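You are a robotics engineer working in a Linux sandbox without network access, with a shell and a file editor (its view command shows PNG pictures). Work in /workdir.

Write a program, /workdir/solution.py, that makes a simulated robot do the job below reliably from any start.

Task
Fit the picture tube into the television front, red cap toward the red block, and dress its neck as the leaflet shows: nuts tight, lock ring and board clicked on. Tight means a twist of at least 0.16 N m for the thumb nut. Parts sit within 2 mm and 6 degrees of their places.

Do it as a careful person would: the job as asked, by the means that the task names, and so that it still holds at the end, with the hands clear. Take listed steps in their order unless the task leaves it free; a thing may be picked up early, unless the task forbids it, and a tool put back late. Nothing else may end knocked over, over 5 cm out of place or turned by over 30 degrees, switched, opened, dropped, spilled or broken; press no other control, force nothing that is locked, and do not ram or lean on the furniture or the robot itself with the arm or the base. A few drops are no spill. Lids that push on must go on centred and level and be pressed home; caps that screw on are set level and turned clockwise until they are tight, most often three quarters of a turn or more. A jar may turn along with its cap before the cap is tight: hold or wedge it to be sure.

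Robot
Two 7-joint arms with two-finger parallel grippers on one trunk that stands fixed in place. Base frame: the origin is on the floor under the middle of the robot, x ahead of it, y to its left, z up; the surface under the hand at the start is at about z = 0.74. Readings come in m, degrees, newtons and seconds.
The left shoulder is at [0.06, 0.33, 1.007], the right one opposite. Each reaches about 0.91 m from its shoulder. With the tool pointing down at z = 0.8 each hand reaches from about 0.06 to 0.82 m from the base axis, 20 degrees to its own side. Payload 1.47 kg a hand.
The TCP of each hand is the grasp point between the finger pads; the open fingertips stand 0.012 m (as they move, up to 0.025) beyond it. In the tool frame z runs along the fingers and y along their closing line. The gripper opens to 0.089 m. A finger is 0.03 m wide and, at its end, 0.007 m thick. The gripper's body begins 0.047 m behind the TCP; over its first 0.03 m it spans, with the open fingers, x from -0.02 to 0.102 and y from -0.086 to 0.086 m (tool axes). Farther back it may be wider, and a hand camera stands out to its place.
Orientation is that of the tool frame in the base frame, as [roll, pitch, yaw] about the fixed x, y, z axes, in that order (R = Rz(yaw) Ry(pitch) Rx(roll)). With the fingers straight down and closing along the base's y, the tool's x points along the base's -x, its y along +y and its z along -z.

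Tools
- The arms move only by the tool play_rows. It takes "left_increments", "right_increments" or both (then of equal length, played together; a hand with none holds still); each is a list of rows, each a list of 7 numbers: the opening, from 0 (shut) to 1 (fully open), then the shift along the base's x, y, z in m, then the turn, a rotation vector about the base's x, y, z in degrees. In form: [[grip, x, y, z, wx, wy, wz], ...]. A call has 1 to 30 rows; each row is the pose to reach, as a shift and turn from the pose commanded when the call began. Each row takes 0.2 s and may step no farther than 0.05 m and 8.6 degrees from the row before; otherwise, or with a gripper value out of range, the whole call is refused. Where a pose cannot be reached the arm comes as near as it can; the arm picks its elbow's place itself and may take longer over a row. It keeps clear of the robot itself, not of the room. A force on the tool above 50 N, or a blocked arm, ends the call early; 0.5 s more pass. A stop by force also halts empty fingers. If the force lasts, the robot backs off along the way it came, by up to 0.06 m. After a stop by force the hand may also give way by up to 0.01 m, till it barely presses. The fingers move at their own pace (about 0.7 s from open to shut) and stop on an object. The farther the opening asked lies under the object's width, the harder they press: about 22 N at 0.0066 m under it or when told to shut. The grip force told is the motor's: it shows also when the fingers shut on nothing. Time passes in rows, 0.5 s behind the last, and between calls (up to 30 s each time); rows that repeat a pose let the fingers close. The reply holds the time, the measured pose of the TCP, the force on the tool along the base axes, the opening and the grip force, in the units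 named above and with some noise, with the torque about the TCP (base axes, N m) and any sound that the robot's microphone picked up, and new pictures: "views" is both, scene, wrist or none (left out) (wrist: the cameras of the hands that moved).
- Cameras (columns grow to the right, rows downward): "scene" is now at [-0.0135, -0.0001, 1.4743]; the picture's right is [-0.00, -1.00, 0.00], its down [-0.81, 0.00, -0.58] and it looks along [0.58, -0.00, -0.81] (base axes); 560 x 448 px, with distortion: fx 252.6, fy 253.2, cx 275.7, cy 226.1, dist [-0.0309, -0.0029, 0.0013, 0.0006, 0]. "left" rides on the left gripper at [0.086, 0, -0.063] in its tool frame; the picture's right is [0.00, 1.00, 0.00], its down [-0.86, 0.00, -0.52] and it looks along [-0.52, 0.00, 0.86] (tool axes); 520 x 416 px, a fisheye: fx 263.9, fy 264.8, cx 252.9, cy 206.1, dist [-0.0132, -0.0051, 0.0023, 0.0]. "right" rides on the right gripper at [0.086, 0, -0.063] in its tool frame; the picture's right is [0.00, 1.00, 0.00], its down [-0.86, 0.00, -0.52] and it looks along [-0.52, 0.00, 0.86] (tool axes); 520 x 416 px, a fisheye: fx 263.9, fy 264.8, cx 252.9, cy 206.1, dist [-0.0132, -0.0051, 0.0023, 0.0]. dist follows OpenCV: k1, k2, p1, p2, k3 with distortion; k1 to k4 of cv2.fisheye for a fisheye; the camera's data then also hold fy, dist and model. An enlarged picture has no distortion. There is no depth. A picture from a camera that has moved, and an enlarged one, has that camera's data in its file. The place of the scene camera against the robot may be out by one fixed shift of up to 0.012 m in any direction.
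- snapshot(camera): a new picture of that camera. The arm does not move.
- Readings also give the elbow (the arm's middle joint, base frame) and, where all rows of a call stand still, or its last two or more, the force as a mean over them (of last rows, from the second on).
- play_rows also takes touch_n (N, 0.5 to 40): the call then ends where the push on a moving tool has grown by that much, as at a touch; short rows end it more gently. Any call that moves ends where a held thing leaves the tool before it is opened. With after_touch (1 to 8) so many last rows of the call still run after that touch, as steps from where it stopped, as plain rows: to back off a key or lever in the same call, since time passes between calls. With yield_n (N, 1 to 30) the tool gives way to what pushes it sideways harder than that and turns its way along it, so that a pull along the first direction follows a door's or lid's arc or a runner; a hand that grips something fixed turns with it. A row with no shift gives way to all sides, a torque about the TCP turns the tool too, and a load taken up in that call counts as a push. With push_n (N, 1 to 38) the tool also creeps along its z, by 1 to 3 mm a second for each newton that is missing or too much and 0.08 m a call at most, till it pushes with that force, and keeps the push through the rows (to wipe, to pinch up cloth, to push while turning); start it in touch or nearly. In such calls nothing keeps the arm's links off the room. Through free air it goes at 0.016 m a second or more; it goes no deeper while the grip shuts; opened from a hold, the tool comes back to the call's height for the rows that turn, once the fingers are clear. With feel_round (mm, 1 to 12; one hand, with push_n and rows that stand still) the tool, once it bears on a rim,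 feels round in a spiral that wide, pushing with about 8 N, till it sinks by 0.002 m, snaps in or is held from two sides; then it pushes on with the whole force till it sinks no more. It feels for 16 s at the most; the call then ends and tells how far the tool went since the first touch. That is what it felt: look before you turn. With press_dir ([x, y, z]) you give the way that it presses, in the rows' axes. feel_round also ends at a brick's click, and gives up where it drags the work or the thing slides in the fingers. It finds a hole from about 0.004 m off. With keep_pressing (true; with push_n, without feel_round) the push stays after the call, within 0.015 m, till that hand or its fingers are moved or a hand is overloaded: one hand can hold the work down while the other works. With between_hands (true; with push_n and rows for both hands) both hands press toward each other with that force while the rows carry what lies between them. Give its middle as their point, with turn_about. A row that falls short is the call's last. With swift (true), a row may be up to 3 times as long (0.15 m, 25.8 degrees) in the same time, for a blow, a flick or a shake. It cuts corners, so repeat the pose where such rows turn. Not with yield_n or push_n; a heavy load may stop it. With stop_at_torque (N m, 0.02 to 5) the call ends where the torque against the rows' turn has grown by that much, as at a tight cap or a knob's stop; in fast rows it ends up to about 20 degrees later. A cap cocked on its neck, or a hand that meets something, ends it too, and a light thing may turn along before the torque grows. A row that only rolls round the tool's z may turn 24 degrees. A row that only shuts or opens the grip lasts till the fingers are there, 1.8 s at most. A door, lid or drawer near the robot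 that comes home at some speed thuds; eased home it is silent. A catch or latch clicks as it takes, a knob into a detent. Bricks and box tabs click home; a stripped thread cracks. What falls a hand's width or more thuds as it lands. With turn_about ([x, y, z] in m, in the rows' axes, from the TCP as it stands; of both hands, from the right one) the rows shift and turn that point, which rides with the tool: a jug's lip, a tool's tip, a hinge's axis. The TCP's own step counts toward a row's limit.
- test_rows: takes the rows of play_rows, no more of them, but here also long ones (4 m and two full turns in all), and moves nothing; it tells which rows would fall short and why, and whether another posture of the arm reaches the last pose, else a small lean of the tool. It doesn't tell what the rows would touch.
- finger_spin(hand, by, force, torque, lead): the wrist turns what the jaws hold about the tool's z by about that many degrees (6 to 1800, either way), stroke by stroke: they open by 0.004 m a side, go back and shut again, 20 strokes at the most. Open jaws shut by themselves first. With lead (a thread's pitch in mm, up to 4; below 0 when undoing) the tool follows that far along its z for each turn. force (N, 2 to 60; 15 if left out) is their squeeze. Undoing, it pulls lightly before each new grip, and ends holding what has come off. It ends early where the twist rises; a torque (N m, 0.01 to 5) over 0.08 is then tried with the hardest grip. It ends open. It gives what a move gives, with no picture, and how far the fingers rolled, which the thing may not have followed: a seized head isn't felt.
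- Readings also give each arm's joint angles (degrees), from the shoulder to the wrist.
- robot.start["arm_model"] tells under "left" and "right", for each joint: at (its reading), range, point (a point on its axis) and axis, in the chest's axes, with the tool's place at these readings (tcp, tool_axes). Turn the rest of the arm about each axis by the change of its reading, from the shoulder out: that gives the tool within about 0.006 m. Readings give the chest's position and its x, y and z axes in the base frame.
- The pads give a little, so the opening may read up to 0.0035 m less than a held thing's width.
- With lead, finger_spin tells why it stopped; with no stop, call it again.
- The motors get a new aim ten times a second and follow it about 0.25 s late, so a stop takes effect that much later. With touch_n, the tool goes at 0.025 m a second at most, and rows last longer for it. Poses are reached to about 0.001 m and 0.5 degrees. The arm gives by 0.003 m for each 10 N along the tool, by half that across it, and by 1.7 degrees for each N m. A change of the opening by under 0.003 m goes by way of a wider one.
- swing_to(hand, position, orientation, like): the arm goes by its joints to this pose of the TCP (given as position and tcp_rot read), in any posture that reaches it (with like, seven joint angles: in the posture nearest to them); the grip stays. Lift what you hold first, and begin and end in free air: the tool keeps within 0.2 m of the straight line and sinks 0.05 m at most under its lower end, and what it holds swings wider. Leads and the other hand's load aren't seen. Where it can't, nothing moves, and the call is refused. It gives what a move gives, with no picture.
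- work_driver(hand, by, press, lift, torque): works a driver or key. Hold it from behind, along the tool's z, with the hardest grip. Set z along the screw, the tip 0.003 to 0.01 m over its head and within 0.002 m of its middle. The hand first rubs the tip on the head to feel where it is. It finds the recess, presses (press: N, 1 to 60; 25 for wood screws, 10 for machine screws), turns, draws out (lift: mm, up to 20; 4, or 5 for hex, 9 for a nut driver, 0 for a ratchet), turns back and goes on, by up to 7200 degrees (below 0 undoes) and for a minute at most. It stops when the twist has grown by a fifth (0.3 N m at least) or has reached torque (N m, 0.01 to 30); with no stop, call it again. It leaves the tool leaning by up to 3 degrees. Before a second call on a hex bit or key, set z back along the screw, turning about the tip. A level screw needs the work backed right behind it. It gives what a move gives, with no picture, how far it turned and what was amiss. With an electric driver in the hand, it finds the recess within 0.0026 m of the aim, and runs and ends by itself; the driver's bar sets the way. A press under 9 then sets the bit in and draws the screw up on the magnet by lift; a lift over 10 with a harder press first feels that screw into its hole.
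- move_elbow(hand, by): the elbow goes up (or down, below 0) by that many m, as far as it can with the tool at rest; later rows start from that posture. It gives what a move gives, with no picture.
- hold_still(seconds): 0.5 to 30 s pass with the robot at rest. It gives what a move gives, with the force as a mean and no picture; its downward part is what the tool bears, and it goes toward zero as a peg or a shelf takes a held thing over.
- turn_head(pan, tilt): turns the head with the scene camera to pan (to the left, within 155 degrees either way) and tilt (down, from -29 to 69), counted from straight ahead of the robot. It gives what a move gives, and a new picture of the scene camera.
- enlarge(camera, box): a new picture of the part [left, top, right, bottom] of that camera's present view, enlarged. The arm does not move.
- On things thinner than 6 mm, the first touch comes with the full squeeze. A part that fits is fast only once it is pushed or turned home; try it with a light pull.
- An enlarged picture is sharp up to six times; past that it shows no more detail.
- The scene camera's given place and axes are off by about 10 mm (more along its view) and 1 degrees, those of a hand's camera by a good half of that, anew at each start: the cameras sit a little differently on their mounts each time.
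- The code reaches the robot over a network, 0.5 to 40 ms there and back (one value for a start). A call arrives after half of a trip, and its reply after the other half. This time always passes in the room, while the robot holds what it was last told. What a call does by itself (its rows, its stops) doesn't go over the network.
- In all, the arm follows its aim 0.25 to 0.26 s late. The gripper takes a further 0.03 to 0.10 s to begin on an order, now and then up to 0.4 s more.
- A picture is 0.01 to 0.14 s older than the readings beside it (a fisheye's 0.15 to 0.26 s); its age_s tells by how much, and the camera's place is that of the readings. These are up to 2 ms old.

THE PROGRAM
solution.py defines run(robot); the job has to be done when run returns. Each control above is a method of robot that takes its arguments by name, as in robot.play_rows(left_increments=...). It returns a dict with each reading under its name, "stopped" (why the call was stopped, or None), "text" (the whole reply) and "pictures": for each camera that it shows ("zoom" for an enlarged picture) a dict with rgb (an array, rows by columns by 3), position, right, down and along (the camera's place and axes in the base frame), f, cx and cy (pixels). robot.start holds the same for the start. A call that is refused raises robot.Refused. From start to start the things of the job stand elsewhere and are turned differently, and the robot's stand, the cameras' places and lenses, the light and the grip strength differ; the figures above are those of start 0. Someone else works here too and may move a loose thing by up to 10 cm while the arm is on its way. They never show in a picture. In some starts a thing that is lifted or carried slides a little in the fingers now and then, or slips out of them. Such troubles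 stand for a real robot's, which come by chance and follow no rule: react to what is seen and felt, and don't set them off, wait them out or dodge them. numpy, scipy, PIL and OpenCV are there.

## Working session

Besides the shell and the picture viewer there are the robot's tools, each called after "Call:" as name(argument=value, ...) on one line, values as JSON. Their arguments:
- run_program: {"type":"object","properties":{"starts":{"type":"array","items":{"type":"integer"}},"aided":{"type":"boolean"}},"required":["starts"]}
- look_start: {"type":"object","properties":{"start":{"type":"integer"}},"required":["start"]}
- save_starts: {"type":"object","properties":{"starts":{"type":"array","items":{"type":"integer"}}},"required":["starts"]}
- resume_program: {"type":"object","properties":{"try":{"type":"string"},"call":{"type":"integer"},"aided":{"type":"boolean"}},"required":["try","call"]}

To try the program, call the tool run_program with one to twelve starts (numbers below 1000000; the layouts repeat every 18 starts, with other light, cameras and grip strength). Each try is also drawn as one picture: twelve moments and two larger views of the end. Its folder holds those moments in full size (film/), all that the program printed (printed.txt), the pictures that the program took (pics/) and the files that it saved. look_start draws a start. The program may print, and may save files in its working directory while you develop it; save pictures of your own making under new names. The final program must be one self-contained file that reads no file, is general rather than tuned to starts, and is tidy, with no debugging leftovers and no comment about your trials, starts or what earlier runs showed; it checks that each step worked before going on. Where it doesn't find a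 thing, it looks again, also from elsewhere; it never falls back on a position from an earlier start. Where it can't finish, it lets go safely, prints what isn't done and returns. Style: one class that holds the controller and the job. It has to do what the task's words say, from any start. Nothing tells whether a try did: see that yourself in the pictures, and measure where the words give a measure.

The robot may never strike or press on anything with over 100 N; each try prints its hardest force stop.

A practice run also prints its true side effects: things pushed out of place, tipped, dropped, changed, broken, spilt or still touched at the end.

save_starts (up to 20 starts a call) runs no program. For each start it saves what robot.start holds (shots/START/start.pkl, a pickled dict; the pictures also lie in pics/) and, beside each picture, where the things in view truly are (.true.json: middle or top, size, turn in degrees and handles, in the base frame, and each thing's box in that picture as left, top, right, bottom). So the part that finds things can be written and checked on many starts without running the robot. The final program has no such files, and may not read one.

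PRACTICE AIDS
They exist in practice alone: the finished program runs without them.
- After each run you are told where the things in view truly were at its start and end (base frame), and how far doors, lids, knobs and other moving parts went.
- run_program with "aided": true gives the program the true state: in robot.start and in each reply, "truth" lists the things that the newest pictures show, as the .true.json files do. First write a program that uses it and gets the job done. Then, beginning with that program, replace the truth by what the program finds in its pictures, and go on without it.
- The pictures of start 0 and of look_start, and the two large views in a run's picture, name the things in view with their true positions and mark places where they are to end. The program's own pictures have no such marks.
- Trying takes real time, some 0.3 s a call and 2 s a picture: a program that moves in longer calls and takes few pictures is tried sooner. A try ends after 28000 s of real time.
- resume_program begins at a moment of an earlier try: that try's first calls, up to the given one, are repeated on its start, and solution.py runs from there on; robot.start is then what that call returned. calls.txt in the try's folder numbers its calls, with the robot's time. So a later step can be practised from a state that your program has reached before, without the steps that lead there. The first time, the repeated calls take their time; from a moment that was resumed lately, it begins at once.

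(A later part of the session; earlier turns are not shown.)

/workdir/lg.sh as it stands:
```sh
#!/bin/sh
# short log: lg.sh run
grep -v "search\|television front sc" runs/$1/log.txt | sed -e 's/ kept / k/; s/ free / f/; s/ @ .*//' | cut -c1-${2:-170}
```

```bash
cd /workdir && sed -n 1,270p src/50_job.py
```

```text
    # ---- Finding the things

    def set_up(self):
        """Finds the mat, the front and the loose parts, then each hand camera's true place on its mount."""
        for _ in range(4):
            view = self.overview()
            self.mat = self.outline_mat(view)
            fronts = [] if self.mat is None else self.search([self.whole_mat(view)], FRONT, 1)
            if not fronts:
                continue
            self.front = seen = fronts[0].pose
            for kind in {kind.name: kind for kind, _ in STEPS}.values():
                self.survey([self.whole_mat(view)], kind)
            if self.calibrate("right"):
                shift = (self.front - seen)[:3, 3]
                self.scene_shift += shift
                self.mat += shift[:2]
                for thing in self.loose:
                    thing.pose = shifted(thing.pose, *shift)
                if self.calibrate("left"):
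                    return
        raise RuntimeError("the cameras give no clear view of the television front on its mat")

    def outline_mat(self, view):
        """The four corners of the mat, or None."""
        mask = cv2.morphologyEx(np.uint8(self.colours(view.rgb, view.rgb)["mat"]), cv2.MORPH_OPEN, np.ones((7, 7)))
        outlines = cv2.findContours(mask, cv2.RETR_EXTERNAL, cv2.CHAIN_APPROX_SIMPLE)[0]
        if not outlines:
            return None
        pixels = cv2.boxPoints(cv2.minAreaRect(max(outlines, key=cv2.contourArea)))
        rays = np.c_[pixels - view.centre, np.full(4, view.focal)] * (view.pose[2, 3] - TABLE) / view.focal
        return apply(view.pose, rays)[:, :2]

    def whole_mat(self, view):
        """An area to search: a view, the middle of what it shows, and how far (mm) that extends."""
        return view, self.mat.mean(0), np.ptp(self.mat, axis=0) / 2 / MM + 120

    def sweep(self):
        """Looks over the mat and its surroundings with the hands' cameras. Returns the areas seen."""
        (near, right), (far, left) = self.mat.min(0), self.mat.max(0)
        areas = []
        for y, x in product(np.linspace(right + 0.04, left - 0.04, 5), (near + 0.06, far - 0.06)):
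            hand = "left" if y > 0 else "right"
            middle = np.array([x, y, self.front[2, 3]])
            self.opening[hand] = FULL_OPENING
            self.go(hand, self.within_reach(hand, frame(*middle + 0.28 * UP, heading(middle - self.shoulder[hand])) @ FLIP))
            areas.append((self.photograph(hand, middle, 170), middle[:2], 150))
        return areas

    def search(self, areas, kind, count):
        """Up to count loose parts of a kind that the areas show. Places that were a letdown before rank lower."""
        hits, things = [], []
        doubts = [(self.front @ seat, 2.0) for fitted, seat in self.fitted if fitted is kind]
        doubts += [(pose, 0.25) for other, pose in self.letdowns if other is kind]
        doubts += [(peg, 0.7) for peg in self.pegs if kind is LOCK]
        for (view, middle, reach), shape in product(areas, [kind] + [YOKE_ON_SIDE] * (kind is YOKE)):
            level = frame(*middle, self.front[2, 3] + kind.rest * MM)
            for pose, score in self.detect(view, shape, level, reach, count=count + len(doubts) + 8):
                score -= sum(doubt for place, doubt in doubts
                             if norm(project(view, pose[:3, 3]) - project(view, place[:3, 3])) < 18)
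                if not self.at_leaflet(pose):
                    hits.append((self.orient(view, kind, pose), score))
        self.note_search(view, kind, sorted(hits, key=lambda hit: -hit[1]))
        for pose, score in sorted(hits, key=lambda hit: -hit[1]):
            if score > (0.55 if kind.tints else 0.8) and all(gap(pose, thing.pose)[0] > 1.5 * kind.radius for thing in things):
                things.append(SimpleNamespace(kind=kind, pose=pose, upright=False))
        return things[:count]

    def survey(self, areas, kind):
        self.loose = [thing for thing in self.loose if thing.kind is not kind]
        self.loose += self.search(areas, kind, sum(other is kind for other, _ in self.todo))

    def find(self, kind):
        """A loose part of that kind. If none is known, the scene camera and the hands' cameras search by turns."""
        while not any(thing.kind is kind for thing in self.loose):
            if self.searches == 7:
                raise RuntimeError(f"the {kind.name} is not to be found within reach")
            self.survey(self.sweep() if self.searches % 3 == 2 else [self.whole_mat(self.overview())], kind)
            self.searches += 1
        return next(thing for thing in self.loose if thing.kind is kind)

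    def forget(self, thing):
        self.loose = [other for other in self.loose if other is not thing]

    def lose(self, thing):
        """Gives up what is known of a thing and its like, so that they are searched for afresh."""
        self.loose = [other for other in self.loose if other.kind is not thing.kind]

    def locate(self, thing):
        """Looks at a thing from three sides, from above all that stands. Returns its pose, however it lies, or None."""
        place, views = np.r_[thing.pose[:2, 3], self.front[2, 3]], []
        hand = min(HANDS, key=lambda hand: abs(norm(place - self.shoulder[hand]) - 0.45))
        self.opening[hand] = FULL_OPENING
        for twist in (-115, 0, 115):
            stand = frame(*place, heading(place - self.shoulder[hand]) + twist) @ frame(0.06, 0, 0.24) @ FLIP
            self.go(hand, self.within_reach(hand, stand))
            self.play(hand, [self.aim[hand]] * 2)
            views.append(self.photograph(hand, place + np.outer((0, 0.03), UP), thing.kind.height + 50))
        return self.triangulate(views, thing)

    def calibrate(self, hand):
        """Looks at the front from several sides and solves for the camera's mount and the front's pose together.

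        Returns whether the views agree.
        """
        sightings, guess = [], self.front
        for twist, lean, roll, aside in CALIBRATION_VIEWS:
            stand = frame(*guess[:3, 3], heading(guess[:3, 3] - self.shoulder[hand]) + twist, lean, roll)
            self.go(hand, self.within_reach(hand, stand @ frame(0, aside * MM, 0.24) @ FLIP, 20))
            self.play(hand, [self.aim[hand]] * 2)
            reach = 15 if sightings else 45
            view = self.photograph(hand, apply(guess, FRONT.edges[:, :3] * MM), reach)
            greens = 3 * np.maximum(view.rgb[..., [1, 1, 1]] - view.rgb[..., :1], 0)
            pose = self.detect(view, FRONT, guess, reach + 15)[0][0]
            pose = self.fit(SimpleNamespace(**vars(view) | {"rgb": greens}), SILHOUETTE, pose, FREE)[0]
            pose, share = self.fit(view, FRONT, pose, FREE)
            self.note(view, FRONT, guess, 0, pose, share, pose, share, pose)
            if share > 0.75:
                sightings.append((view, self.match(view, FRONT, pose, 2)))
                guess = frame(*pose[:3, 3], heading(pose[:, 0]))
        if len(sightings) < len(CALIBRATION_VIEWS) - 1:
            return False

        def mounted(change):
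            return nudged(self.mount[hand], change[:6])

        def errors(change):
            return 3 * np.concatenate([
                self.misfit(view, view.pose @ inv(view.tool @ mounted(change)) @ nudged(guess, change[6:]), pairs)
                for view, pairs in sightings])

        change = solve(errors, np.diag([10, 10, 10, 1, 1, 1, 20, 20, 10, 0, 0, 5.0]), 15)
        self.note_calibration(hand, change, errors(change) / 3, nudged(guess, change[6:]))
        if np.mean(np.abs(errors(change)) < 3) < 0.85:
            return False
        self.mount[hand], self.front = mounted(change), nudged(guess, change[6:])
        return True

    def track_front(self, hand, near=(0, 0)):
        """Measures the front anew by the stretch of its rim near a place in it: it slides easily.

        The rim shows several parallel edges, so the fit is begun from places an edge's width apart.
        """
        rim = RIM.edges[norm(RIM.edges[:, :2] - near, axis=1) < 135, :3]
        for reach, turn, least_share, lift in ((12, 8, 0.66, 0), (110, 45, 0.55, 0), (110, 45, 0.5, 0.07)):
            if lift:
                self.rise(hand, self.aim[hand][2, 3] + lift, 10.0)
            view = self.photograph(hand, apply(self.front, rim * MM), reach)
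            starts = [self.front, self.detect(view, RIM, self.front, reach, turn, max(1.6, reach / 40))[0][0]]
            fits = [self.fit(view, RIM, start @ frame(x * MM, y * MM), LEVEL)
                    for start in starts for x, y in product((-2.5, 0, 2.5), repeat=2)]
            pose, share = max(fits, key=lambda fit: fit[1] - min(0.1, 0.02 * gap(fit[0], self.front)[0]))
            self.note(view, RIM, self.front, 0, pose, share, pose, share, pose)
            if share > least_share:
                self.front = self.fit(view, RIM, pose, LEVEL)[0]
                return view
        raise RuntimeError("the television front is not to be seen")

    def measure_neck(self, hand):
        """Finds where the tube stands in the front; its ears have some play on the studs."""
        seat, offsets = self.fitted[0][1], []
        for twist in (-45, 45):
            yaw = heading(self.front[:3, 3] - self.shoulder[hand]) + twist
            self.go(hand, self.within_reach(hand, frame(*self.front[:3, 3] + 0.235 * UP, yaw) @ FLIP))
            view = self.track_front(hand)
            tube, share = self.fit(view, TUBE, self.front @ seat, LEVEL)
            offsets += [(inv(self.front @ seat) @ tube)[:3, 3] / MM] if share > 0.4 else []
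        if not offsets:
            raise RuntimeError("the tube is not to be seen in the front")
        self.note_neck(offsets)
        self.neck = np.mean(offsets, axis=0)

    # ---- Handling a part

    def in_front(self, pose):
        return all(np.abs((inv(self.front) @ pose)[:2, 3]) < [0.105, 0.0875])

    def is_on_neck(self, pose):
        return pose[2, 3] > self.front[2, 3] + 0.06 and norm(pose[:2, 3] - self.front[:2, 3]) < 0.012

    def clear_height(self, pose):
        """How high (m) fingertips or a load must be to pass over the neck, if the pose is that of a part near it."""
        around_neck = self.fitted and norm(pose[:2, 3] - self.front[:2, 3]) < 0.05
        return self.front[2, 3] + (NECK_TOP + 12) * MM if around_neck else 0.0

    def above(self, thing, hand, grip):
        """The pose from which the hand sees a thing well, with the fingertips over it and over the neck it is on."""
        kind = thing.kind
        top = max(thing.pose[2, 3] + (kind.height + kind.standoff) * MM, self.clear_height(thing.pose))
        return self.within_reach(hand, shifted(thing.pose @ grip, z=top - thing.pose[2, 3] - kind.hold[2] * MM))

    def approach(self, thing, seats):
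        """Brings a hand over a thing and measures it there.

        Returns the planned move, or None if the thing is not there or may not be standing on its foot.
        """
        kind, seen_by = thing.kind, None
        threaded = self.is_on_neck(thing.pose)
        doubtful = kind.tints and not thing.upright and not threaded
        for _ in range(4):
            move = None if doubtful and not self.on_mat(kind, thing.pose[:2, 3]) else self.plan(thing, seats)
            if move is None:
                break
            above = self.above(thing, move.hand, move.grip)
            distance, angle = gap(self.aim[move.hand], above)
            if seen_by == move.hand and distance < 22 and angle < 25:
                return move
            self.opening[move.hand] = kind.width + 16
            self.go(move.hand, above)
            if threaded:
                return move
            pose = self.look(move.hand, kind, thing.pose, least_share=0.8 if doubtful else 0.5)
            if pose is None or doubtful and tilt(pose) > 7:
                break
            thing.pose, seen_by, self.searches = pose, move.hand, 0
        return None

    def holds(self, hand, kind):
        return -4 < self.width(hand) - kind.width < 2.5

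    def pick(self, thing, move):
        """Grips a thing and lifts it clear. Returns whether it is in the hand."""
        hand, kind, foot = move.hand, thing.kind, thing.pose[2, 3]
        goal, above = thing.pose @ move.grip, self.above(thing, hand, move.grip)
        ground = foot if self.in_front(thing.pose) else min(foot, self.front[2, 3])
        goal = shifted(goal, z=max(0.0, ground + 0.6 * MM - self.fingertips(goal, kind)))
        over = shifted(goal, z=(kind.height - kind.hold[2] + 1) * MM)
        if kind.rest and abs(foot - self.front[2, 3] - kind.rest * MM) < 2 * MM and not self.in_front(thing.pose):
            peg = shifted(thing.pose, z=-kind.rest * MM)
            self.pegs += [peg] * all(gap(peg, other)[0] > 30 for other in self.pegs)
        thing.upright = False
        self.move(hand, above)
        if not self.move(hand, shifted(over, z=3 * MM), 5.0, rest=1, touch_n=8.0):
            self.descend(hand, [over, goal], 4.0)
        if gap(self.tool(hand), goal)[0] < 2.5:
            self.set_grip(hand, 0)
            if kind.rest:
                # The finger that touches first tips a flat ring; once it is centred, both touch together.
                self.set_grip(hand, kind.width + 5)
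                self.set_grip(hand, 0)
            if self.holds(hand, kind):
                self.load = SimpleNamespace(hand=hand, thing=thing, grip=move.grip, pose=inv(move.grip))
                self.load.pose[[0, 2], 3] = (inv(self.tool(hand)) @ thing.pose)[[0, 2], 3]
                self.rise(hand, goal[2, 3] + max(0.035, self.clear_height(thing.pose) - foot), 6.0)
                if self.holds(hand, kind):
                    return True
        self.release(hand, kind, above[2, 3])
        return False

    def release(self, hand, kind, height):
        self.load = None
        self.set_grip(hand, max(kind.width, self.width(hand)) + 16)
        self.rise(hand, height, 12.0)

    def check_load(self):
        """Measures how the part sits in the fingers. Returns whether it is there, and not too far askew."""
        hand, kind = self.load.hand, self.load.thing.kind
        tool = self.tool(hand)
        pose = self.look(hand, kind, tool @ self.load.pose, expected=True) if self.holds(hand, kind) else None
        if pose is None:
            return False
        self.note_load(self.load.pose, inv(tool) @ pose)
        self.load.pose = inv(tool) @ pose
        return tilt(self.load.pose @ self.load.grip) < (15 if any(kind.leans) else 7)

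    def set_down(self, spot=None):
        """Puts the load down at the spot, or else at a free one near where it was."""
        hand, thing, grip = self.load.hand, self.load.thing, inv(self.load.pose)
        kind, obstacles = thing.kind, self.obstacles(thing)
```

```bash
cd /workdir && sed -n 271,521p src/50_job.py
```

```text
        boxes = self.hand_boxes(self.width(hand) + 16)

        def strain(each):
            return self.strain(hand, each @ grip, boxes, obstacles, 0 if each is spot else 10)

        wished = [spot] if spot is not None and self.on_mat(kind, spot[:2, 3]) else []
        others = (min((free @ frame(yaw=yaw) for yaw in range(0, 360, kind.fits)), key=strain)
                  for free in self.free_spots(thing, (wished[0] if wished else thing.pose)[:2, 3]))
        for each in islice((each for each in chain(wished, others) if strain(each) < np.inf), 4):
            if self.width(hand) < 2:
                break
            if not self.travel(hand, self.within_reach(hand, shifted(each @ grip, z=0.025), 5)):
                self.descend(hand, [shifted(each @ grip, z=0.012), shifted(each @ grip, z=-0.004)], 3.0)
                if self.width(hand) > 2:
                    thing.pose = shifted(each, *(self.tool(hand) @ self.load.pose - each)[:2, 3])
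                    self.release(hand, kind, self.tool(hand)[2, 3] + (kind.height + 30) * MM)
                    return
        if self.width(hand) > 2:
            raise RuntimeError(f"there is no room to put the {kind.name} down")
        self.lose(thing)
        self.release(hand, kind, self.aim[hand][2, 3])

    def rescue(self, thing, hemmed_in):
        """Finds out how a thing lies. If it has toppled or is hemmed in, sets it on its foot in a free spot."""
        kind, tried, start = thing.kind, [], thing.pose
        while kind.tints and len(tried) < 6 and any(thing is other for other in self.loose):
            pose = self.locate(thing)
            if pose is None or self.at_leaflet(pose):
                break
            thing.pose, thing.upright = pose, pose[2, 2] > 0.985
            if thing.upright and not hemmed_in:
                thing.pose = frame(*pose[:3, 3], heading(pose[:, 0]))
                return
            move = self.plan_righting(thing, tried, 0.5) or self.plan_righting(thing, tried, -6)
            if move is None:
                break
            tried.append(move.tool)
            hemmed_in = not self.turn_up(thing, move)
        self.letdowns.append((kind, start))
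        self.lose(thing)

    def turn_up(self, thing, move):
        """Grips a thing as it lies, and sets it down with the hand at another lean. Returns whether it was gripped."""
        hand, kind = move.hand, thing.kind
        self.opening[hand] = move.width + 10
        top = apply(thing.pose, kind.body * MM)[:, 2].max()
        over = shifted(move.tool, z=top + 4 * MM - self.fingertips(move.tool, kind))
        if self.go(hand, self.within_reach(hand, shifted(over, z=0.02), 5)):
            return False
        self.descend(hand, [over, move.tool], 4.0)
        self.set_grip(hand, 0)
        if self.width(hand) < kind.width - 5:
            self.release(hand, kind, over[2, 3] + 0.02)
            return False
        self.load = SimpleNamespace(hand=hand, thing=thing, pose=self.footing(thing, self.tool(hand), move.lean)[0])
        self.rise(hand, over[2, 3] + 0.03, 6.0)
        self.set_down()
        return True

    def resists_pull(self, hand):
        """Whether the load holds fast against a light pull."""
        pressed = self.aim[hand]
        self.move(hand, shifted(pressed, z=(2.5 + 0.3 * self.state[f"{hand}_force"][2]) * MM), 1.0, rest=3)
        return self.state[f"{hand}_force"][2] < -3.5

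    def insert(self, seat):
        """Lowers the load onto its seat and presses it home. Returns whether it got there.

        A flat ring stays just high enough for the fingertips to clear the one below; it slides the rest.
        """
        hand, kind = self.load.hand, self.load.thing.kind
        height, dodge = seat[2, 3] / MM, np.zeros(2)
        boxes, obstacles = self.hand_boxes(kind.width), self.obstacles(self.load.thing)

        def tool_at(level, aside=0.0):
            pose = self.front @ shifted(seat, 0, aside * MM, (level - height) * MM) @ inv(self.load.pose)
            return shifted(pose, *dodge * MM)

        def hover(clearance=HOVER):
            return self.within_reach(hand, tool_at(kind.entry + clearance), 5)

        for _ in range(6):
            if self.holds(hand, kind) and gap(self.aim[hand], hover())[0] > 8:
                self.travel(hand, hover())
            if not self.check_load():
                return False
            if self.strain(hand, tool_at(height + kind.drop), boxes, obstacles, 2 if kind is COIL else -4) == np.inf:
                return False
            self.track_front(hand, seat[:2, 3] / MM)
            if gap(self.aim[hand], hover())[0] > 8:
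                continue
            if self.move(hand, hover(), 4.0) or self.move(hand, hover(3), 2.5, rest=2):
                continue
            way = [tool_at(140, -1.5), tool_at(height + 12, -1.5)] if kind is COIL else [tool_at(kind.entry + 1.5)]
            clear = height + 1.7 + ((self.front @ seat)[2, 3] - self.fingertips(tool_at(height), kind)) / MM
            end = np.clip(clear, height + kind.drop, SLEEVE_TOP - 2) if kind.drop else height
            self.clicked = False
            self.descend(hand, way + [tool_at(end if kind.drop else end - 2 - 0.35 * kind.press)], kind.press)
            short = (self.tool(hand)[2, 3] - tool_at(end)[2, 3]) / MM
            self.note_insert(kind, short, end - height)
            if kind.snaps and self.clicked:
                return True
            if not self.holds(hand, kind):
                return False
            if (short < 2 and self.resists_pull(hand)) if kind.snaps else short < 1.5:
                return True
            dodge = dodge / 2 + (2.0 if kind is COIL else 0.6) * unit(np.array(self.state[f"{hand}_force"][:2]))
            self.rise(hand, hover()[2, 3], 5.0)
        return False

    def slipped_onto(self, seat):
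        """Whether the load has left the fingers over its seat, where they may have shut on something else."""
        hand, kind = self.load.hand, self.load.thing.kind
        place = (inv(self.front) @ self.tool(hand) @ self.load.pose)[:3, 3] / MM
        return (not self.holds(hand, kind) and norm(place[:2] - seat[:2, 3] / MM) < 10 + kind.play
                and (self.width(hand) < 2 or place[2] < kind.entry))

    def tighten(self, hand, seat):
        """Runs a nut down its stud in long strokes, then goes on in short steps until the twist is there."""
        boxes, obstacles = self.hand_boxes(NUT.width + 10), self.obstacles()
        square = frame(*(self.front @ seat)[:3, 3], heading(self.tool(hand)[:, 0])) @ self.grip(NUT, 0, 0)

        def turned(angle, down):
            return shifted(square @ frame(yaw=-angle), z=-down * MM)

        def last_free(way):
            angle = 0
            while (abs(self.twist(hand, square) + angle + way) < 155
                   and self.room(turned(angle + way, 5), boxes, obstacles)[0] > 5):
                angle += way
            return angle

        first, last = last_free(15), last_free(-15)
        angle, room_to_turn, total, snug, excess = 0.0, 0.0, 0.0, False, 0.0
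        while excess < 0.07:
            if room_to_turn < 10:
                down = min(0.3 + total / 360, 5.3)
                self.opening[hand] = NUT.width + 10
                back = between(self.aim[hand], turned(first, down), 2.0, 22.0, first - angle)
                self.play(hand, [self.aim[hand], *back], swift=True)
                self.set_grip(hand, 0)
                angle, room_to_turn = first, first - last
            if total > FREE_RUN + 900 or room_to_turn < 10 or not self.holds(hand, NUT):
                raise RuntimeError("a thumb nut does not come tight")
            span = 9.0 if snug else min(room_to_turn, FREE_RUN - total)
            stroke = between(turned(angle, down), turned(angle - span, down), turn=9.0 if snug else 22.0, spin=-span)
            stopped = self.play(hand, stroke, **{} if snug else {"swift": True, "stop_at_torque": 0.15})
            if stopped:
                span = span / 2 - wrap(heading(self.tool(hand)[:, 0]) - heading(turned(angle - span / 2, 0)[:, 0]))
            angle, room_to_turn, total = angle - span, 0 if stopped else room_to_turn - span, total + max(span, 1)
            twist = self.state[f"{hand}_moment"][2]
            self.note_stroke(first - last, total, stopped, twist, snug)
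            snug = total > FREE_RUN - 5 or twist > 0.12
            excess += max(0.0, twist - 0.18)
        if total < FREE_RUN / 2:
            raise RuntimeError("a thumb nut binds before it is down")

    def misplaced(self, hand, kind, seat, tolerance):
        """The pose of a part that is off its seat by more than that share of what is allowed, or else None.

        Studs and neck centre all but the coil. What seems off is looked at again from another side.
        """
        for again in (False, True):
            if again:
                around = self.front @ frame(yaw=-np.copysign(40, self.twist(hand, self.aim[hand]))) @ inv(self.front)
                self.travel(hand, self.within_reach(hand, around @ self.aim[hand]))
                self.track_front(hand)
            pose = self.look(hand, on_neck(kind, seat[2, 3] / MM), self.front @ seat, expected=True)
            self.note_placed(self.front @ seat, pose)
            if pose is not None:
                distance, angle = gap(pose, self.front @ seat)
                distance = distance if kind is COIL else (inv(self.front @ seat) @ pose)[2, 3] / MM
                if distance < 2 * tolerance and angle < 6 * tolerance:
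                    return None
        return pose

    def fetch(self, kind, seats):
        """Picks up a part of that kind, wherever and however it lies. Returns the move planned for it."""
        misses = 0
        for _ in range(14):
            thing = self.find(kind)
            move = self.approach(thing, seats)
            if move and self.pick(thing, move):
                return move
            misses += 1
            if not self.is_on_neck(thing.pose):
                if move is None or kind.tints and misses % 3 == 0:
                    self.rescue(thing, hemmed_in=misses % 3 == 0)
            elif misses > 4:
                self.lose(thing)
            elif kind.rest:
                # A ring comes to rest in its seat, or else hangs aslant from the top of the yoke's sleeve.
                thing.pose = shifted(self.front @ seats[0], z=misses % 2 * ((SLEEVE_TOP - 8) * MM - seats[0][2, 3]))
        raise RuntimeError(f"the {kind.name} cannot be picked up")

    def install(self, kind, place):
        """Brings one part of a kind to its place in the front and checks that it sits there. Returns the hand used."""
        seat = frame(*(place + self.neck * (0.5 if kind is COIL else 1.0)) * MM)
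        seats = [seat @ frame(yaw=yaw) for yaw in range(0, 360, kind.fits)]
        tolerance = 0.7
        for _ in range(10):
            move = self.fetch(kind, seats)
            thing = self.load.thing
            if kind is COIL:
                self.check_load()
            if move.seat is None:
                self.set_down(move.goal)
                continue
            seated = self.insert(move.seat)
            if not seated and not self.slipped_onto(move.seat):
                self.set_down(thing.pose)
                continue
            thing.pose = self.front @ move.seat
            height = self.above(thing, move.hand, inv(self.load.pose))[2, 3]
            self.load = None
            try:
                if seated and kind is NUT:
                    self.forget(thing)
                    self.tighten(move.hand, move.seat)
            finally:
                self.release(move.hand, kind, height)
            if not seated:
                continue
            thing.pose = None if kind is NUT or kind.snaps else self.misplaced(move.hand, kind, move.seat, tolerance)
            if thing.pose is None:
                self.forget(thing)
                self.fitted.append((kind, move.seat))
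                return move.hand
            tolerance = min(1.0, tolerance + 0.1)
        raise RuntimeError(f"the {kind.name} does not go into its place")

    def run(self):
        try:
            self.set_up()
            while self.todo:
                kind, place = self.todo[0]
                hand = self.install(kind, place)
                self.todo.pop(0)
                if kind is NUT and self.todo[0][0] is not NUT:
                    self.measure_neck(hand)
        except (RuntimeError, self.robot.Refused) as problem:
            print(f"Stopped: {problem}. Not done: {', '.join(kind.name for kind, _ in self.todo)}.")
            if self.load:
                with suppress(RuntimeError, self.robot.Refused):
                    self.set_down(self.load.thing.pose)
        for hand in HANDS:
            self.park(hand)


def run(robot):
    TelevisionAssembler(robot).run()
```

Call:
run_program(starts=[81,83,86,89])

```text
start 81: the program ran to its end; ended at 1204 s after 536 calls; force stops 0; side effects: none; picture: runs/029_start81/film.png
truly, at the start (base frame, m): television front middle [0.465, 0.015, 0.764], turned -90.0 degrees; picture tube middle [0.467, 0.277, 0.839], turned 175.0 degrees; degaussing coil middle [0.623, -0.323, 0.754], turned 45.0 degrees; deflection yoke middle [0.296, -0.069, 0.781], turned 15.0 degrees; purple magnet ring middle [0.34, -0.24, 0.756], turned 0.0 degrees; purple magnet ring middle [0.415, -0.31, 0.756], turned 0.0 degrees; red magnet ring middle [0.415, -0.17, 0.756], turned 0.0 degrees; red magnet ring middle [0.34, -0.31, 0.756], turned 0.0 degrees; blue magnet ring middle [0.415, -0.38, 0.756], turned 0.0 degrees; blue magnet ring middle [0.34, -0.17, 0.756], turned 0.0 degrees; spacer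 ring middle [0.415, -0.24, 0.756], turned -90.0 degrees; thumb nut middle [0.328, 0.381, 0.757], turned -127.0 degrees; thumb nut middle [0.336, 0.286, 0.757], turned 127.0 degrees; thumb nut middle [0.34, 0.245, 0.757], turned -90.0 degrees; thumb nut middle [0.34, 0.185, 0.757], turned -90.0 degrees; lock ring middle [0.34, -0.38, 0.753], turned -90.0 degrees
truly, at the end (base frame, m): television front middle [0.465, 0.017, 0.764], turned -90.0 degrees; picture tube middle [0.465, 0.016, 0.843], turned -90.0 degrees; degaussing coil middle [0.467, 0.017, 0.789], turned -91.0 degrees; deflection yoke middle [0.465, 0.016, 0.859], turned 14.0 degrees; purple magnet ring middle [0.465, 0.016, 0.869], turned 89.0 degrees; purple magnet ring middle [0.464, 0.016, 0.866], turned 89.0 degrees; red magnet ring middle [0.465, 0.016, 0.875], turned 90.0 degrees; red magnet ring middle [0.465, 0.016, 0.872], turned 90.0 degrees; blue magnet ring middle [0.465, 0.016, 0.878], turned 90.0 degrees; blue magnet ring middle [0.465, 0.016, 0.881], turned 90.0 degrees; spacer ring middle [0.465, 0.016, 0.884], turned -65.0 degrees; thumb nut middle [0.399, 0.099, 0.783], turned -171.0 degrees; thumb nut middle [0.531, 0.098, 0.783], turned 112.0 degrees; thumb nut middle [0.398, -0.065, 0.783], turned 173.0 degrees; thumb nut middle [0.53, -0.066, 0.783], turned -129.0 degrees; lock ring middle [0.465, 0.016, 0.894], turned -51.0 degrees

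start 83: the program ran to its end; ended at 1246 s after 554 calls; force stops 0; side effects: none; picture: runs/029_start83/film.png
truly, at the start (base frame, m): television front middle [0.461, 0.021, 0.764], turned -90.0 degrees; picture tube middle [0.48, 0.281, 0.839], turned -90.0 degrees; degaussing coil middle [0.568, -0.405, 0.754], turned 45.0 degrees; deflection yoke middle [0.511, -0.157, 0.781], turned -46.0 degrees; purple magnet ring middle [0.337, -0.234, 0.756], turned 0.0 degrees; purple magnet ring middle [0.413, -0.304, 0.756], turned 0.0 degrees; red magnet ring middle [0.412, -0.164, 0.756], turned 0.0 degrees; red magnet ring middle [0.338, -0.304, 0.756], turned 0.0 degrees; blue magnet ring middle [0.413, -0.374, 0.756], turned 0.0 degrees; blue magnet ring middle [0.337, -0.164, 0.756], turned 0.0 degrees; spacer ring middle [0.412, -0.234, 0.756], turned -90.0 degrees; thumb nut middle [0.344, 0.362, 0.757], turned 105.0 degrees; thumb nut middle [0.335, 0.311, 0.757], turned -90.0 degrees; thumb nut middle [0.335, 0.251, 0.757], turned -90.0 degrees; thumb nut middle [0.336, 0.191, 0.757], turned -90.0 degrees; lock ring middle [0.324, -0.37, 0.753], turned 147.0 degrees
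truly, at the end (base frame, m): television front middle [0.461, 0.023, 0.764], turned -90.0 degrees; picture tube middle [0.462, 0.022, 0.843], turned -90.0 degrees; degaussing coil middle [0.463, 0.023, 0.789], turned -90.0 degrees; deflection yoke middle [0.462, 0.023, 0.859], turned -15.0 degrees; purple magnet ring middle [0.462, 0.022, 0.866], turned 90.0 degrees; purple magnet ring middle [0.463, 0.022, 0.869], turned 90.0 degrees; red magnet ring middle [0.463, 0.022, 0.872], turned 90.0 degrees; red magnet ring middle [0.463, 0.022, 0.875], turned 90.0 degrees; blue magnet ring middle [0.463, 0.022, 0.881], turned 90.0 degrees; blue magnet ring middle [0.463, 0.022, 0.878], turned 90.0 degrees; spacer ring middle [0.462, 0.023, 0.884], turned -68.0 degrees; thumb nut middle [0.395, -0.059, 0.783], turned -12.0 degrees; thumb nut middle [0.395, 0.105, 0.783], turned -160.0 degrees; thumb nut middle [0.527, 0.105, 0.783], turned -130.0 degrees; thumb nut middle [0.527, -0.059, 0.783], turned -127.0 degrees; lock ring middle [0.462, 0.022, 0.894], turned -158.0 degrees

start 86: the program ran to its end; ended at 1194 s after 524 calls; force stops 0; side effects: none; picture: runs/029_start86/film.png
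truly, at the start (base frame, m): television front middle [0.51, 0.075, 0.764], turned -90.0 degrees; picture tube middle [0.53, 0.335, 0.839], turned -90.0 degrees; degaussing coil middle [0.609, -0.364, 0.754], turned 157.0 degrees; deflection yoke middle [0.644, -0.212, 0.781], turned 96.0 degrees; purple magnet ring middle [0.385, -0.18, 0.756], turned 0.0 degrees; purple magnet ring middle [0.46, -0.25, 0.756], turned 0.0 degrees; red magnet ring middle [0.46, -0.11, 0.756], turned 0.0 degrees; red magnet ring middle [0.385, -0.25, 0.756], turned 0.0 degrees; blue magnet ring middle [0.46, -0.32, 0.756], turned 0.0 degrees; blue magnet ring middle [0.385, -0.11, 0.756], turned 0.0 degrees; spacer ring middle [0.46, -0.18, 0.756], turned -90.0 degrees; thumb nut middle [0.384, 0.425, 0.757], turned -90.0 degrees; thumb nut middle [0.371, 0.344, 0.757], turned 0.0 degrees; thumb nut middle [0.385, 0.305, 0.757], turned -90.0 degrees; thumb nut middle [0.385, 0.234, 0.757], turned -33.0 degrees; lock ring middle [0.385, -0.32, 0.753], turned -90.0 degrees
truly, at the end (base frame, m): television front middle [0.511, 0.075, 0.764], turned -91.0 degrees; picture tube middle [0.511, 0.075, 0.843], turned -91.0 degrees; degaussing coil middle [0.513, 0.075, 0.789], turned -91.0 degrees; deflection yoke middle [0.511, 0.075, 0.859], turned 121.0 degrees; purple magnet ring middle [0.511, 0.075, 0.869], turned 89.0 degrees; purple magnet ring middle [0.511, 0.075, 0.866], turned 89.0 degrees; red magnet ring middle [0.511, 0.075, 0.872], turned 89.0 degrees; red magnet ring middle [0.512, 0.075, 0.875], turned 89.0 degrees; blue magnet ring middle [0.511, 0.074, 0.878], turned 89.0 degrees; blue magnet ring middle [0.511, 0.075, 0.881], turned 88.0 degrees; spacer ring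 middle [0.512, 0.074, 0.884], turned -68.0 degrees; thumb nut middle [0.578, 0.156, 0.783], turned -129.0 degrees; thumb nut middle [0.575, -0.008, 0.783], turned -14.0 degrees; thumb nut middle [0.446, 0.159, 0.783], turned -93.0 degrees; thumb nut middle [0.443, -0.005, 0.783], turned -66.0 degrees; lock ring middle [0.511, 0.075, 0.894], turned -56.0 degrees

start 89: the program ran to its end; ended at 1197 s after 508 calls; force stops 0; side effects: none; picture: runs/029_start89/film.png
truly, at the start (base frame, m): television front middle [0.507, 0.169, 0.764], turned -90.0 degrees; picture tube middle [0.527, 0.429, 0.839], turned -90.0 degrees; degaussing coil middle [0.646, -0.24, 0.753], turned 86.0 degrees; deflection yoke middle [0.553, -0.009, 0.781], turned 28.0 degrees; purple magnet ring middle [0.382, -0.085, 0.756], turned 0.0 degrees; purple magnet ring middle [0.457, -0.156, 0.756], turned 0.0 degrees; red magnet ring middle [0.457, -0.016, 0.756], turned 0.0 degrees; red magnet ring middle [0.382, -0.155, 0.756], turned 0.0 degrees; blue magnet ring middle [0.457, -0.226, 0.756], turned 0.0 degrees; blue magnet ring middle [0.382, -0.015, 0.756], turned 0.0 degrees; spacer ring middle [0.457, -0.086, 0.756], turned -90.0 degrees; thumb nut middle [0.382, 0.52, 0.757], turned -90.0 degrees; thumb nut middle [0.382, 0.46, 0.757], turned -90.0 degrees; thumb nut middle [0.382, 0.4, 0.757], turned -90.0 degrees; thumb nut middle [0.363, 0.344, 0.757], turned -142.0 degrees; lock ring middle [0.382, -0.225, 0.753], turned -90.0 degrees
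truly, at the end (base frame, m): television front middle [0.506, 0.169, 0.764], turned -91.0 degrees; picture tube middle [0.506, 0.169, 0.843], turned -91.0 degrees; degaussing coil middle [0.508, 0.169, 0.789], turned -91.0 degrees; deflection yoke middle [0.507, 0.169, 0.859], turned 58.0 degrees; purple magnet ring middle [0.506, 0.169, 0.866], turned -90.0 degrees; purple magnet ring middle [0.506, 0.169, 0.869], turned -90.0 degrees; red magnet ring middle [0.507, 0.169, 0.872], turned -91.0 degrees; red magnet ring middle [0.507, 0.169, 0.875], turned -91.0 degrees; blue magnet ring middle [0.507, 0.169, 0.878], turned -91.0 degrees; blue magnet ring middle [0.506, 0.169, 0.881], turned -90.0 degrees; spacer ring middle [0.507, 0.168, 0.884], turned -61.0 degrees; thumb nut middle [0.573, 0.25, 0.783], turned -156.0 degrees; thumb nut middle [0.441, 0.252, 0.783], turned -150.0 degrees; thumb nut middle [0.439, 0.088, 0.783], turned -163.0 degrees; thumb nut middle [0.571, 0.086, 0.783], turned 175.0 degrees; lock ring middle [0.506, 0.169, 0.894], turned -61.0 degrees
```

```bash
cd /workdir; for s in 81 83 86 89; do echo "== $s"; cat runs/029_start$s/printed.txt | head -5; ./lg.sh 029_start$s 200 | grep -E '!!|TRI#|set_down|righting|elbow|NONE|tighten|RELAY|end;' | cut -c1-210; done
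```

```text
== 81
   7.8   elbow right [-65 -39  47 125  28  84 152] > [-34 -26  27 126  12  78 168] 
  76.2   elbow right [ 18   8  40 110 -28  65  10] > [ 18   8  40 110 -28  65  10] 
  88.6   elbow left [  2 -27  34 146  26  37 -19] > [ 10 -25  27 146  20  36 -14] 
 102.2   elbow left [ 37  14  19  99 -24  75  27] > [ 37  14  19  99 -24  75  27] 
 115.7   elbow left [ 17   2   2 115  22  63  -7] > [ 17   2   2 115  22  63  -7] 
 256.5   tighten span 285 2129:-0.01 2138:0.02 2147:0.03 2156:-0.03 2165:0.01 2174:0.09 2183:0.07 2192:0.18 2201:0.31
 407.6   tighten span 105 2129:0.03 2138:0.04 2147:0.05 2156:0.16 2165:0.21 2174:0.30
 525.4   tighten span 225 2129:0.01 2138:-0.01 2147:0.02 2156:0.00 2165:0.03 2174:0.06 2183:0.17 2192:0.28
 643.8   tighten span 210 2129:0.01 2138:0.01 2147:0.00 2156:0.03 2165:0.07 2174:0.13 2183:0.19 2192:0.30
1094.6   elbow right [ 41 -27 -59 161 -38  39 -13] > [ 26 -20 -42 163 -24  34 -24] 
1113.8   TRI#73 lock ring 0.90 288.0 -363.0 747.4 y167.7 t1.4 slant 1 low -0.4
1133.8   elbow right [ 13 -35 -28 174 -25  40 -38] > [ 11 -35 -26 174 -23  40 -39] 
1152.3   !! right n34 {'touch_n': 12.0} at 465.2 16.9 913.6 y89.6 t0.1 err [-0.  -0.4  4.7] F [-1.2, -1.1, -0.2] M [-0.04, -0.21, 0.03] w 37.5 J 38 15 3 107 -1 58 -48 snap stopped in row 30 (right han
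1194.0   !! left n17 {'touch_n': 16.0} at 463.6 15.7 968.2 y-0.2 t2.6 err [0.2 0.2 8. ] F [-3.4, 4.4, 12.5] M [0.13, 0.36, -0.05] w 26.1 J 38 6 1 110 -2 62 39 snap   []
1204.5 end; cpu 139
== 83
   8.8   elbow right [  73  -42  -41  125  -26   89 -139] > [  38  -30  -19  126   -9   82 -157] 
  71.8   elbow right [-10  46  81  83 -46  88 -72] > [  9  24  41  85 -16  75 -88] 
  78.7   elbow right [ 19   6  40 109 -26  66   9] > [ 19   6  40 109 -26  66   9] 
  91.1   elbow left [  2 -29  33 147  27  38 -20] > [  9 -27  27 148  21  36 -16] 
 104.3   elbow left [ 36  14  20 100 -24  74  27] > [ 36  14  20 100 -24  74  27] 
 117.7   elbow left [ 18   1   2 117  22  61  -8] > [ 18   1   2 117  22  61  -8] 
 274.4   tighten span 285 2129:0.02 2138:0.03 2147:0.03 2156:-0.05 2165:-0.03 2174:0.07 2183:0.04 2192:0.21 2201:0.28
 301.8   TRI#24 thumb nut 0.83 296.6 349.8 747.7 y42.7 t5.0 slant 5 low 0.2
 305.0   elbow left [-53 -54  31 149  25  81  75] > [-24 -45  11 150   8  75  93] 
 439.0   tighten span 135 2129:0.03 2138:0.00 2147:0.02 2156:0.04 2165:0.12 2174:0.17 2183:0.23 2192:0.41
 561.6   tighten span 225 2129:0.01 2138:-0.01 2147:-0.02 2156:0.02 2165:0.07 2174:0.10 2183:0.07 2192:-0.04 2201:0.19 2210:0.29
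 677.0   tighten span 225 2129:0.03 2138:0.02 2147:0.06 2156:0.09 2165:0.16 2174:0.24 2183:0.35
1174.3   elbow right [ 27 -28 -43 167 -32  38 -16] > [  2 -23 -14 168  -9  34 -32] 
1236.1   !! left n17 {'touch_n': 16.0} at 463.2 22.1 967.0 y0.2 t0.2 err [ 0.2 -0.4  7.4] F [-6.4, 3.6, 11.6] M [0.04, 0.15, 0.04] w 25.9 J 30 8 8 108 -1 65 38 snap   []
1246.3 end; cpu 158
== 86
  69.2   elbow right [ 21  42  37  61 -24  83 -87] > [ 25  40  29  61 -18  81 -90] 
  76.0   elbow right [ 42  21  17  92 -28  68   7] > [ 42  21  17  92 -28  68   7] 
 101.5   elbow left [ 39  15   8  99 -22  73  25] > [ 39  15   8  99 -22  73  25] 
 115.4   elbow left [ 18   3  -6 114  23  62  -8] > [ 18   3  -6 114  23  62  -8] 
 271.2   tighten span 285 2129:0.00 2138:-0.01 2147:0.04 2156:-0.01 2165:0.05 2174:0.10 2183:0.06 2192:0.19 2201:0.11 2210:0.02 2219:0.06 2228:0.29
 409.5   tighten span 150 2129:0.01 2138:-0.01 2147:0.06 2156:0.10 2165:0.11 2174:0.16 2183:0.04 2192:-0.04 2201:0.19 2210:0.25
 526.5   tighten span 240 2129:-0.01 2138:0.06 2147:0.03 2156:0.03 2165:0.00 2174:0.00 2183:-0.01 2192:0.05 2201:0.08 2210:0.20 2219:0.31
 647.7   tighten span 210 2129:0.06 2138:0.05 2147:0.00 2156:0.03 2165:0.07 2174:0.11 2183:0.18 2192:0.06 2201:0.08 2210:0.10 2219:0.25
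 696.8   elbow right [  3  26 -18 110  28  49  80] > [  3  26 -18 110  28  49  80] 
 757.6   TRI#40 yoke 1.00 651.1 -213.9 747.2 y4.4 t1.2 slant 1 low -0.0
1185.5   !! left n17 {'touch_n': 16.0} at 510.7 74.7 967.0 y-1.3 t0.3 err [0.4 0.3 7.1] F [-1.6, 1.8, 11.3] M [0.14, 0.14, 0.02] w 26.1 J 24 9 6 106 -1 65 29 snap   []
1194.1 end; cpu 138
== 89
  71.2   elbow right [ 28  50  45  49 -33  90 -86] > [ 40  44  17  50 -11  86 -94] 
 101.9   elbow left [ 23   7  16 108 -22  73  27] > [ 23   7  16 108 -22  73  27] 
 255.2   tighten span 285 2129:0.02 2138:0.03 2147:0.05 2156:0.05 2165:0.12 2174:0.25
 389.5   tighten span 165 2129:0.03 2138:-0.01 2147:-0.01 2156:0.05 2165:0.14 2174:0.13 2183:0.25
 510.9   tighten span 240 2129:0.04 2138:0.04 2147:0.02 2156:0.06 2165:0.06 2174:0.09 2183:0.05 2192:0.02 2201:0.12 2210:0.27
 634.2   tighten span 210 2129:0.03 2138:0.00 2147:-0.01 2156:0.01 2165:0.03 2174:0.04 2183:0.22 2192:0.18 2201:0.11 2210:-0.04 2219:0.20 2228:0.33
 648.4 plan coil right cost 4.11 tw -13>37 lean 0 RELAY 328.6 84.6 746.6 y180.0 t0.0 2.7s
 658.0   elbow right [ 26 -52 -33 132 -26  94   1] > [-16 -40  -9 133  -6  86 -23] 
 662.8 plan coil right cost 4.57 tw -14>37 lean 0 RELAY 328.6 84.6 746.6 y180.0 t0.0 2.9s
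 682.4   set_down w 18.0
1149.8   !! left n33 {'touch_n': 12.0} at 506.2 169.2 913.9 y-60.8 t0.3 err [-0.   0.2  6.2] F [-1.1, -0.7, 0.9] M [-0.05, 0.06, -0.01] w 38.1 J 16 4 4 121 -0 54 -41 snap stopped in row 30 (left hand)
1189.0   !! left n17 {'touch_n': 16.0} at 504.9 170.2 967.2 y-0.9 t3.8 err [0.7 0.3 7.6] F [-1.9, 1.9, 12.5] M [0.18, 0.29, 0.06] w 26.2 J 11 -2 8 120 2 58 17 snap   []
1197.4 end; cpu 142
```

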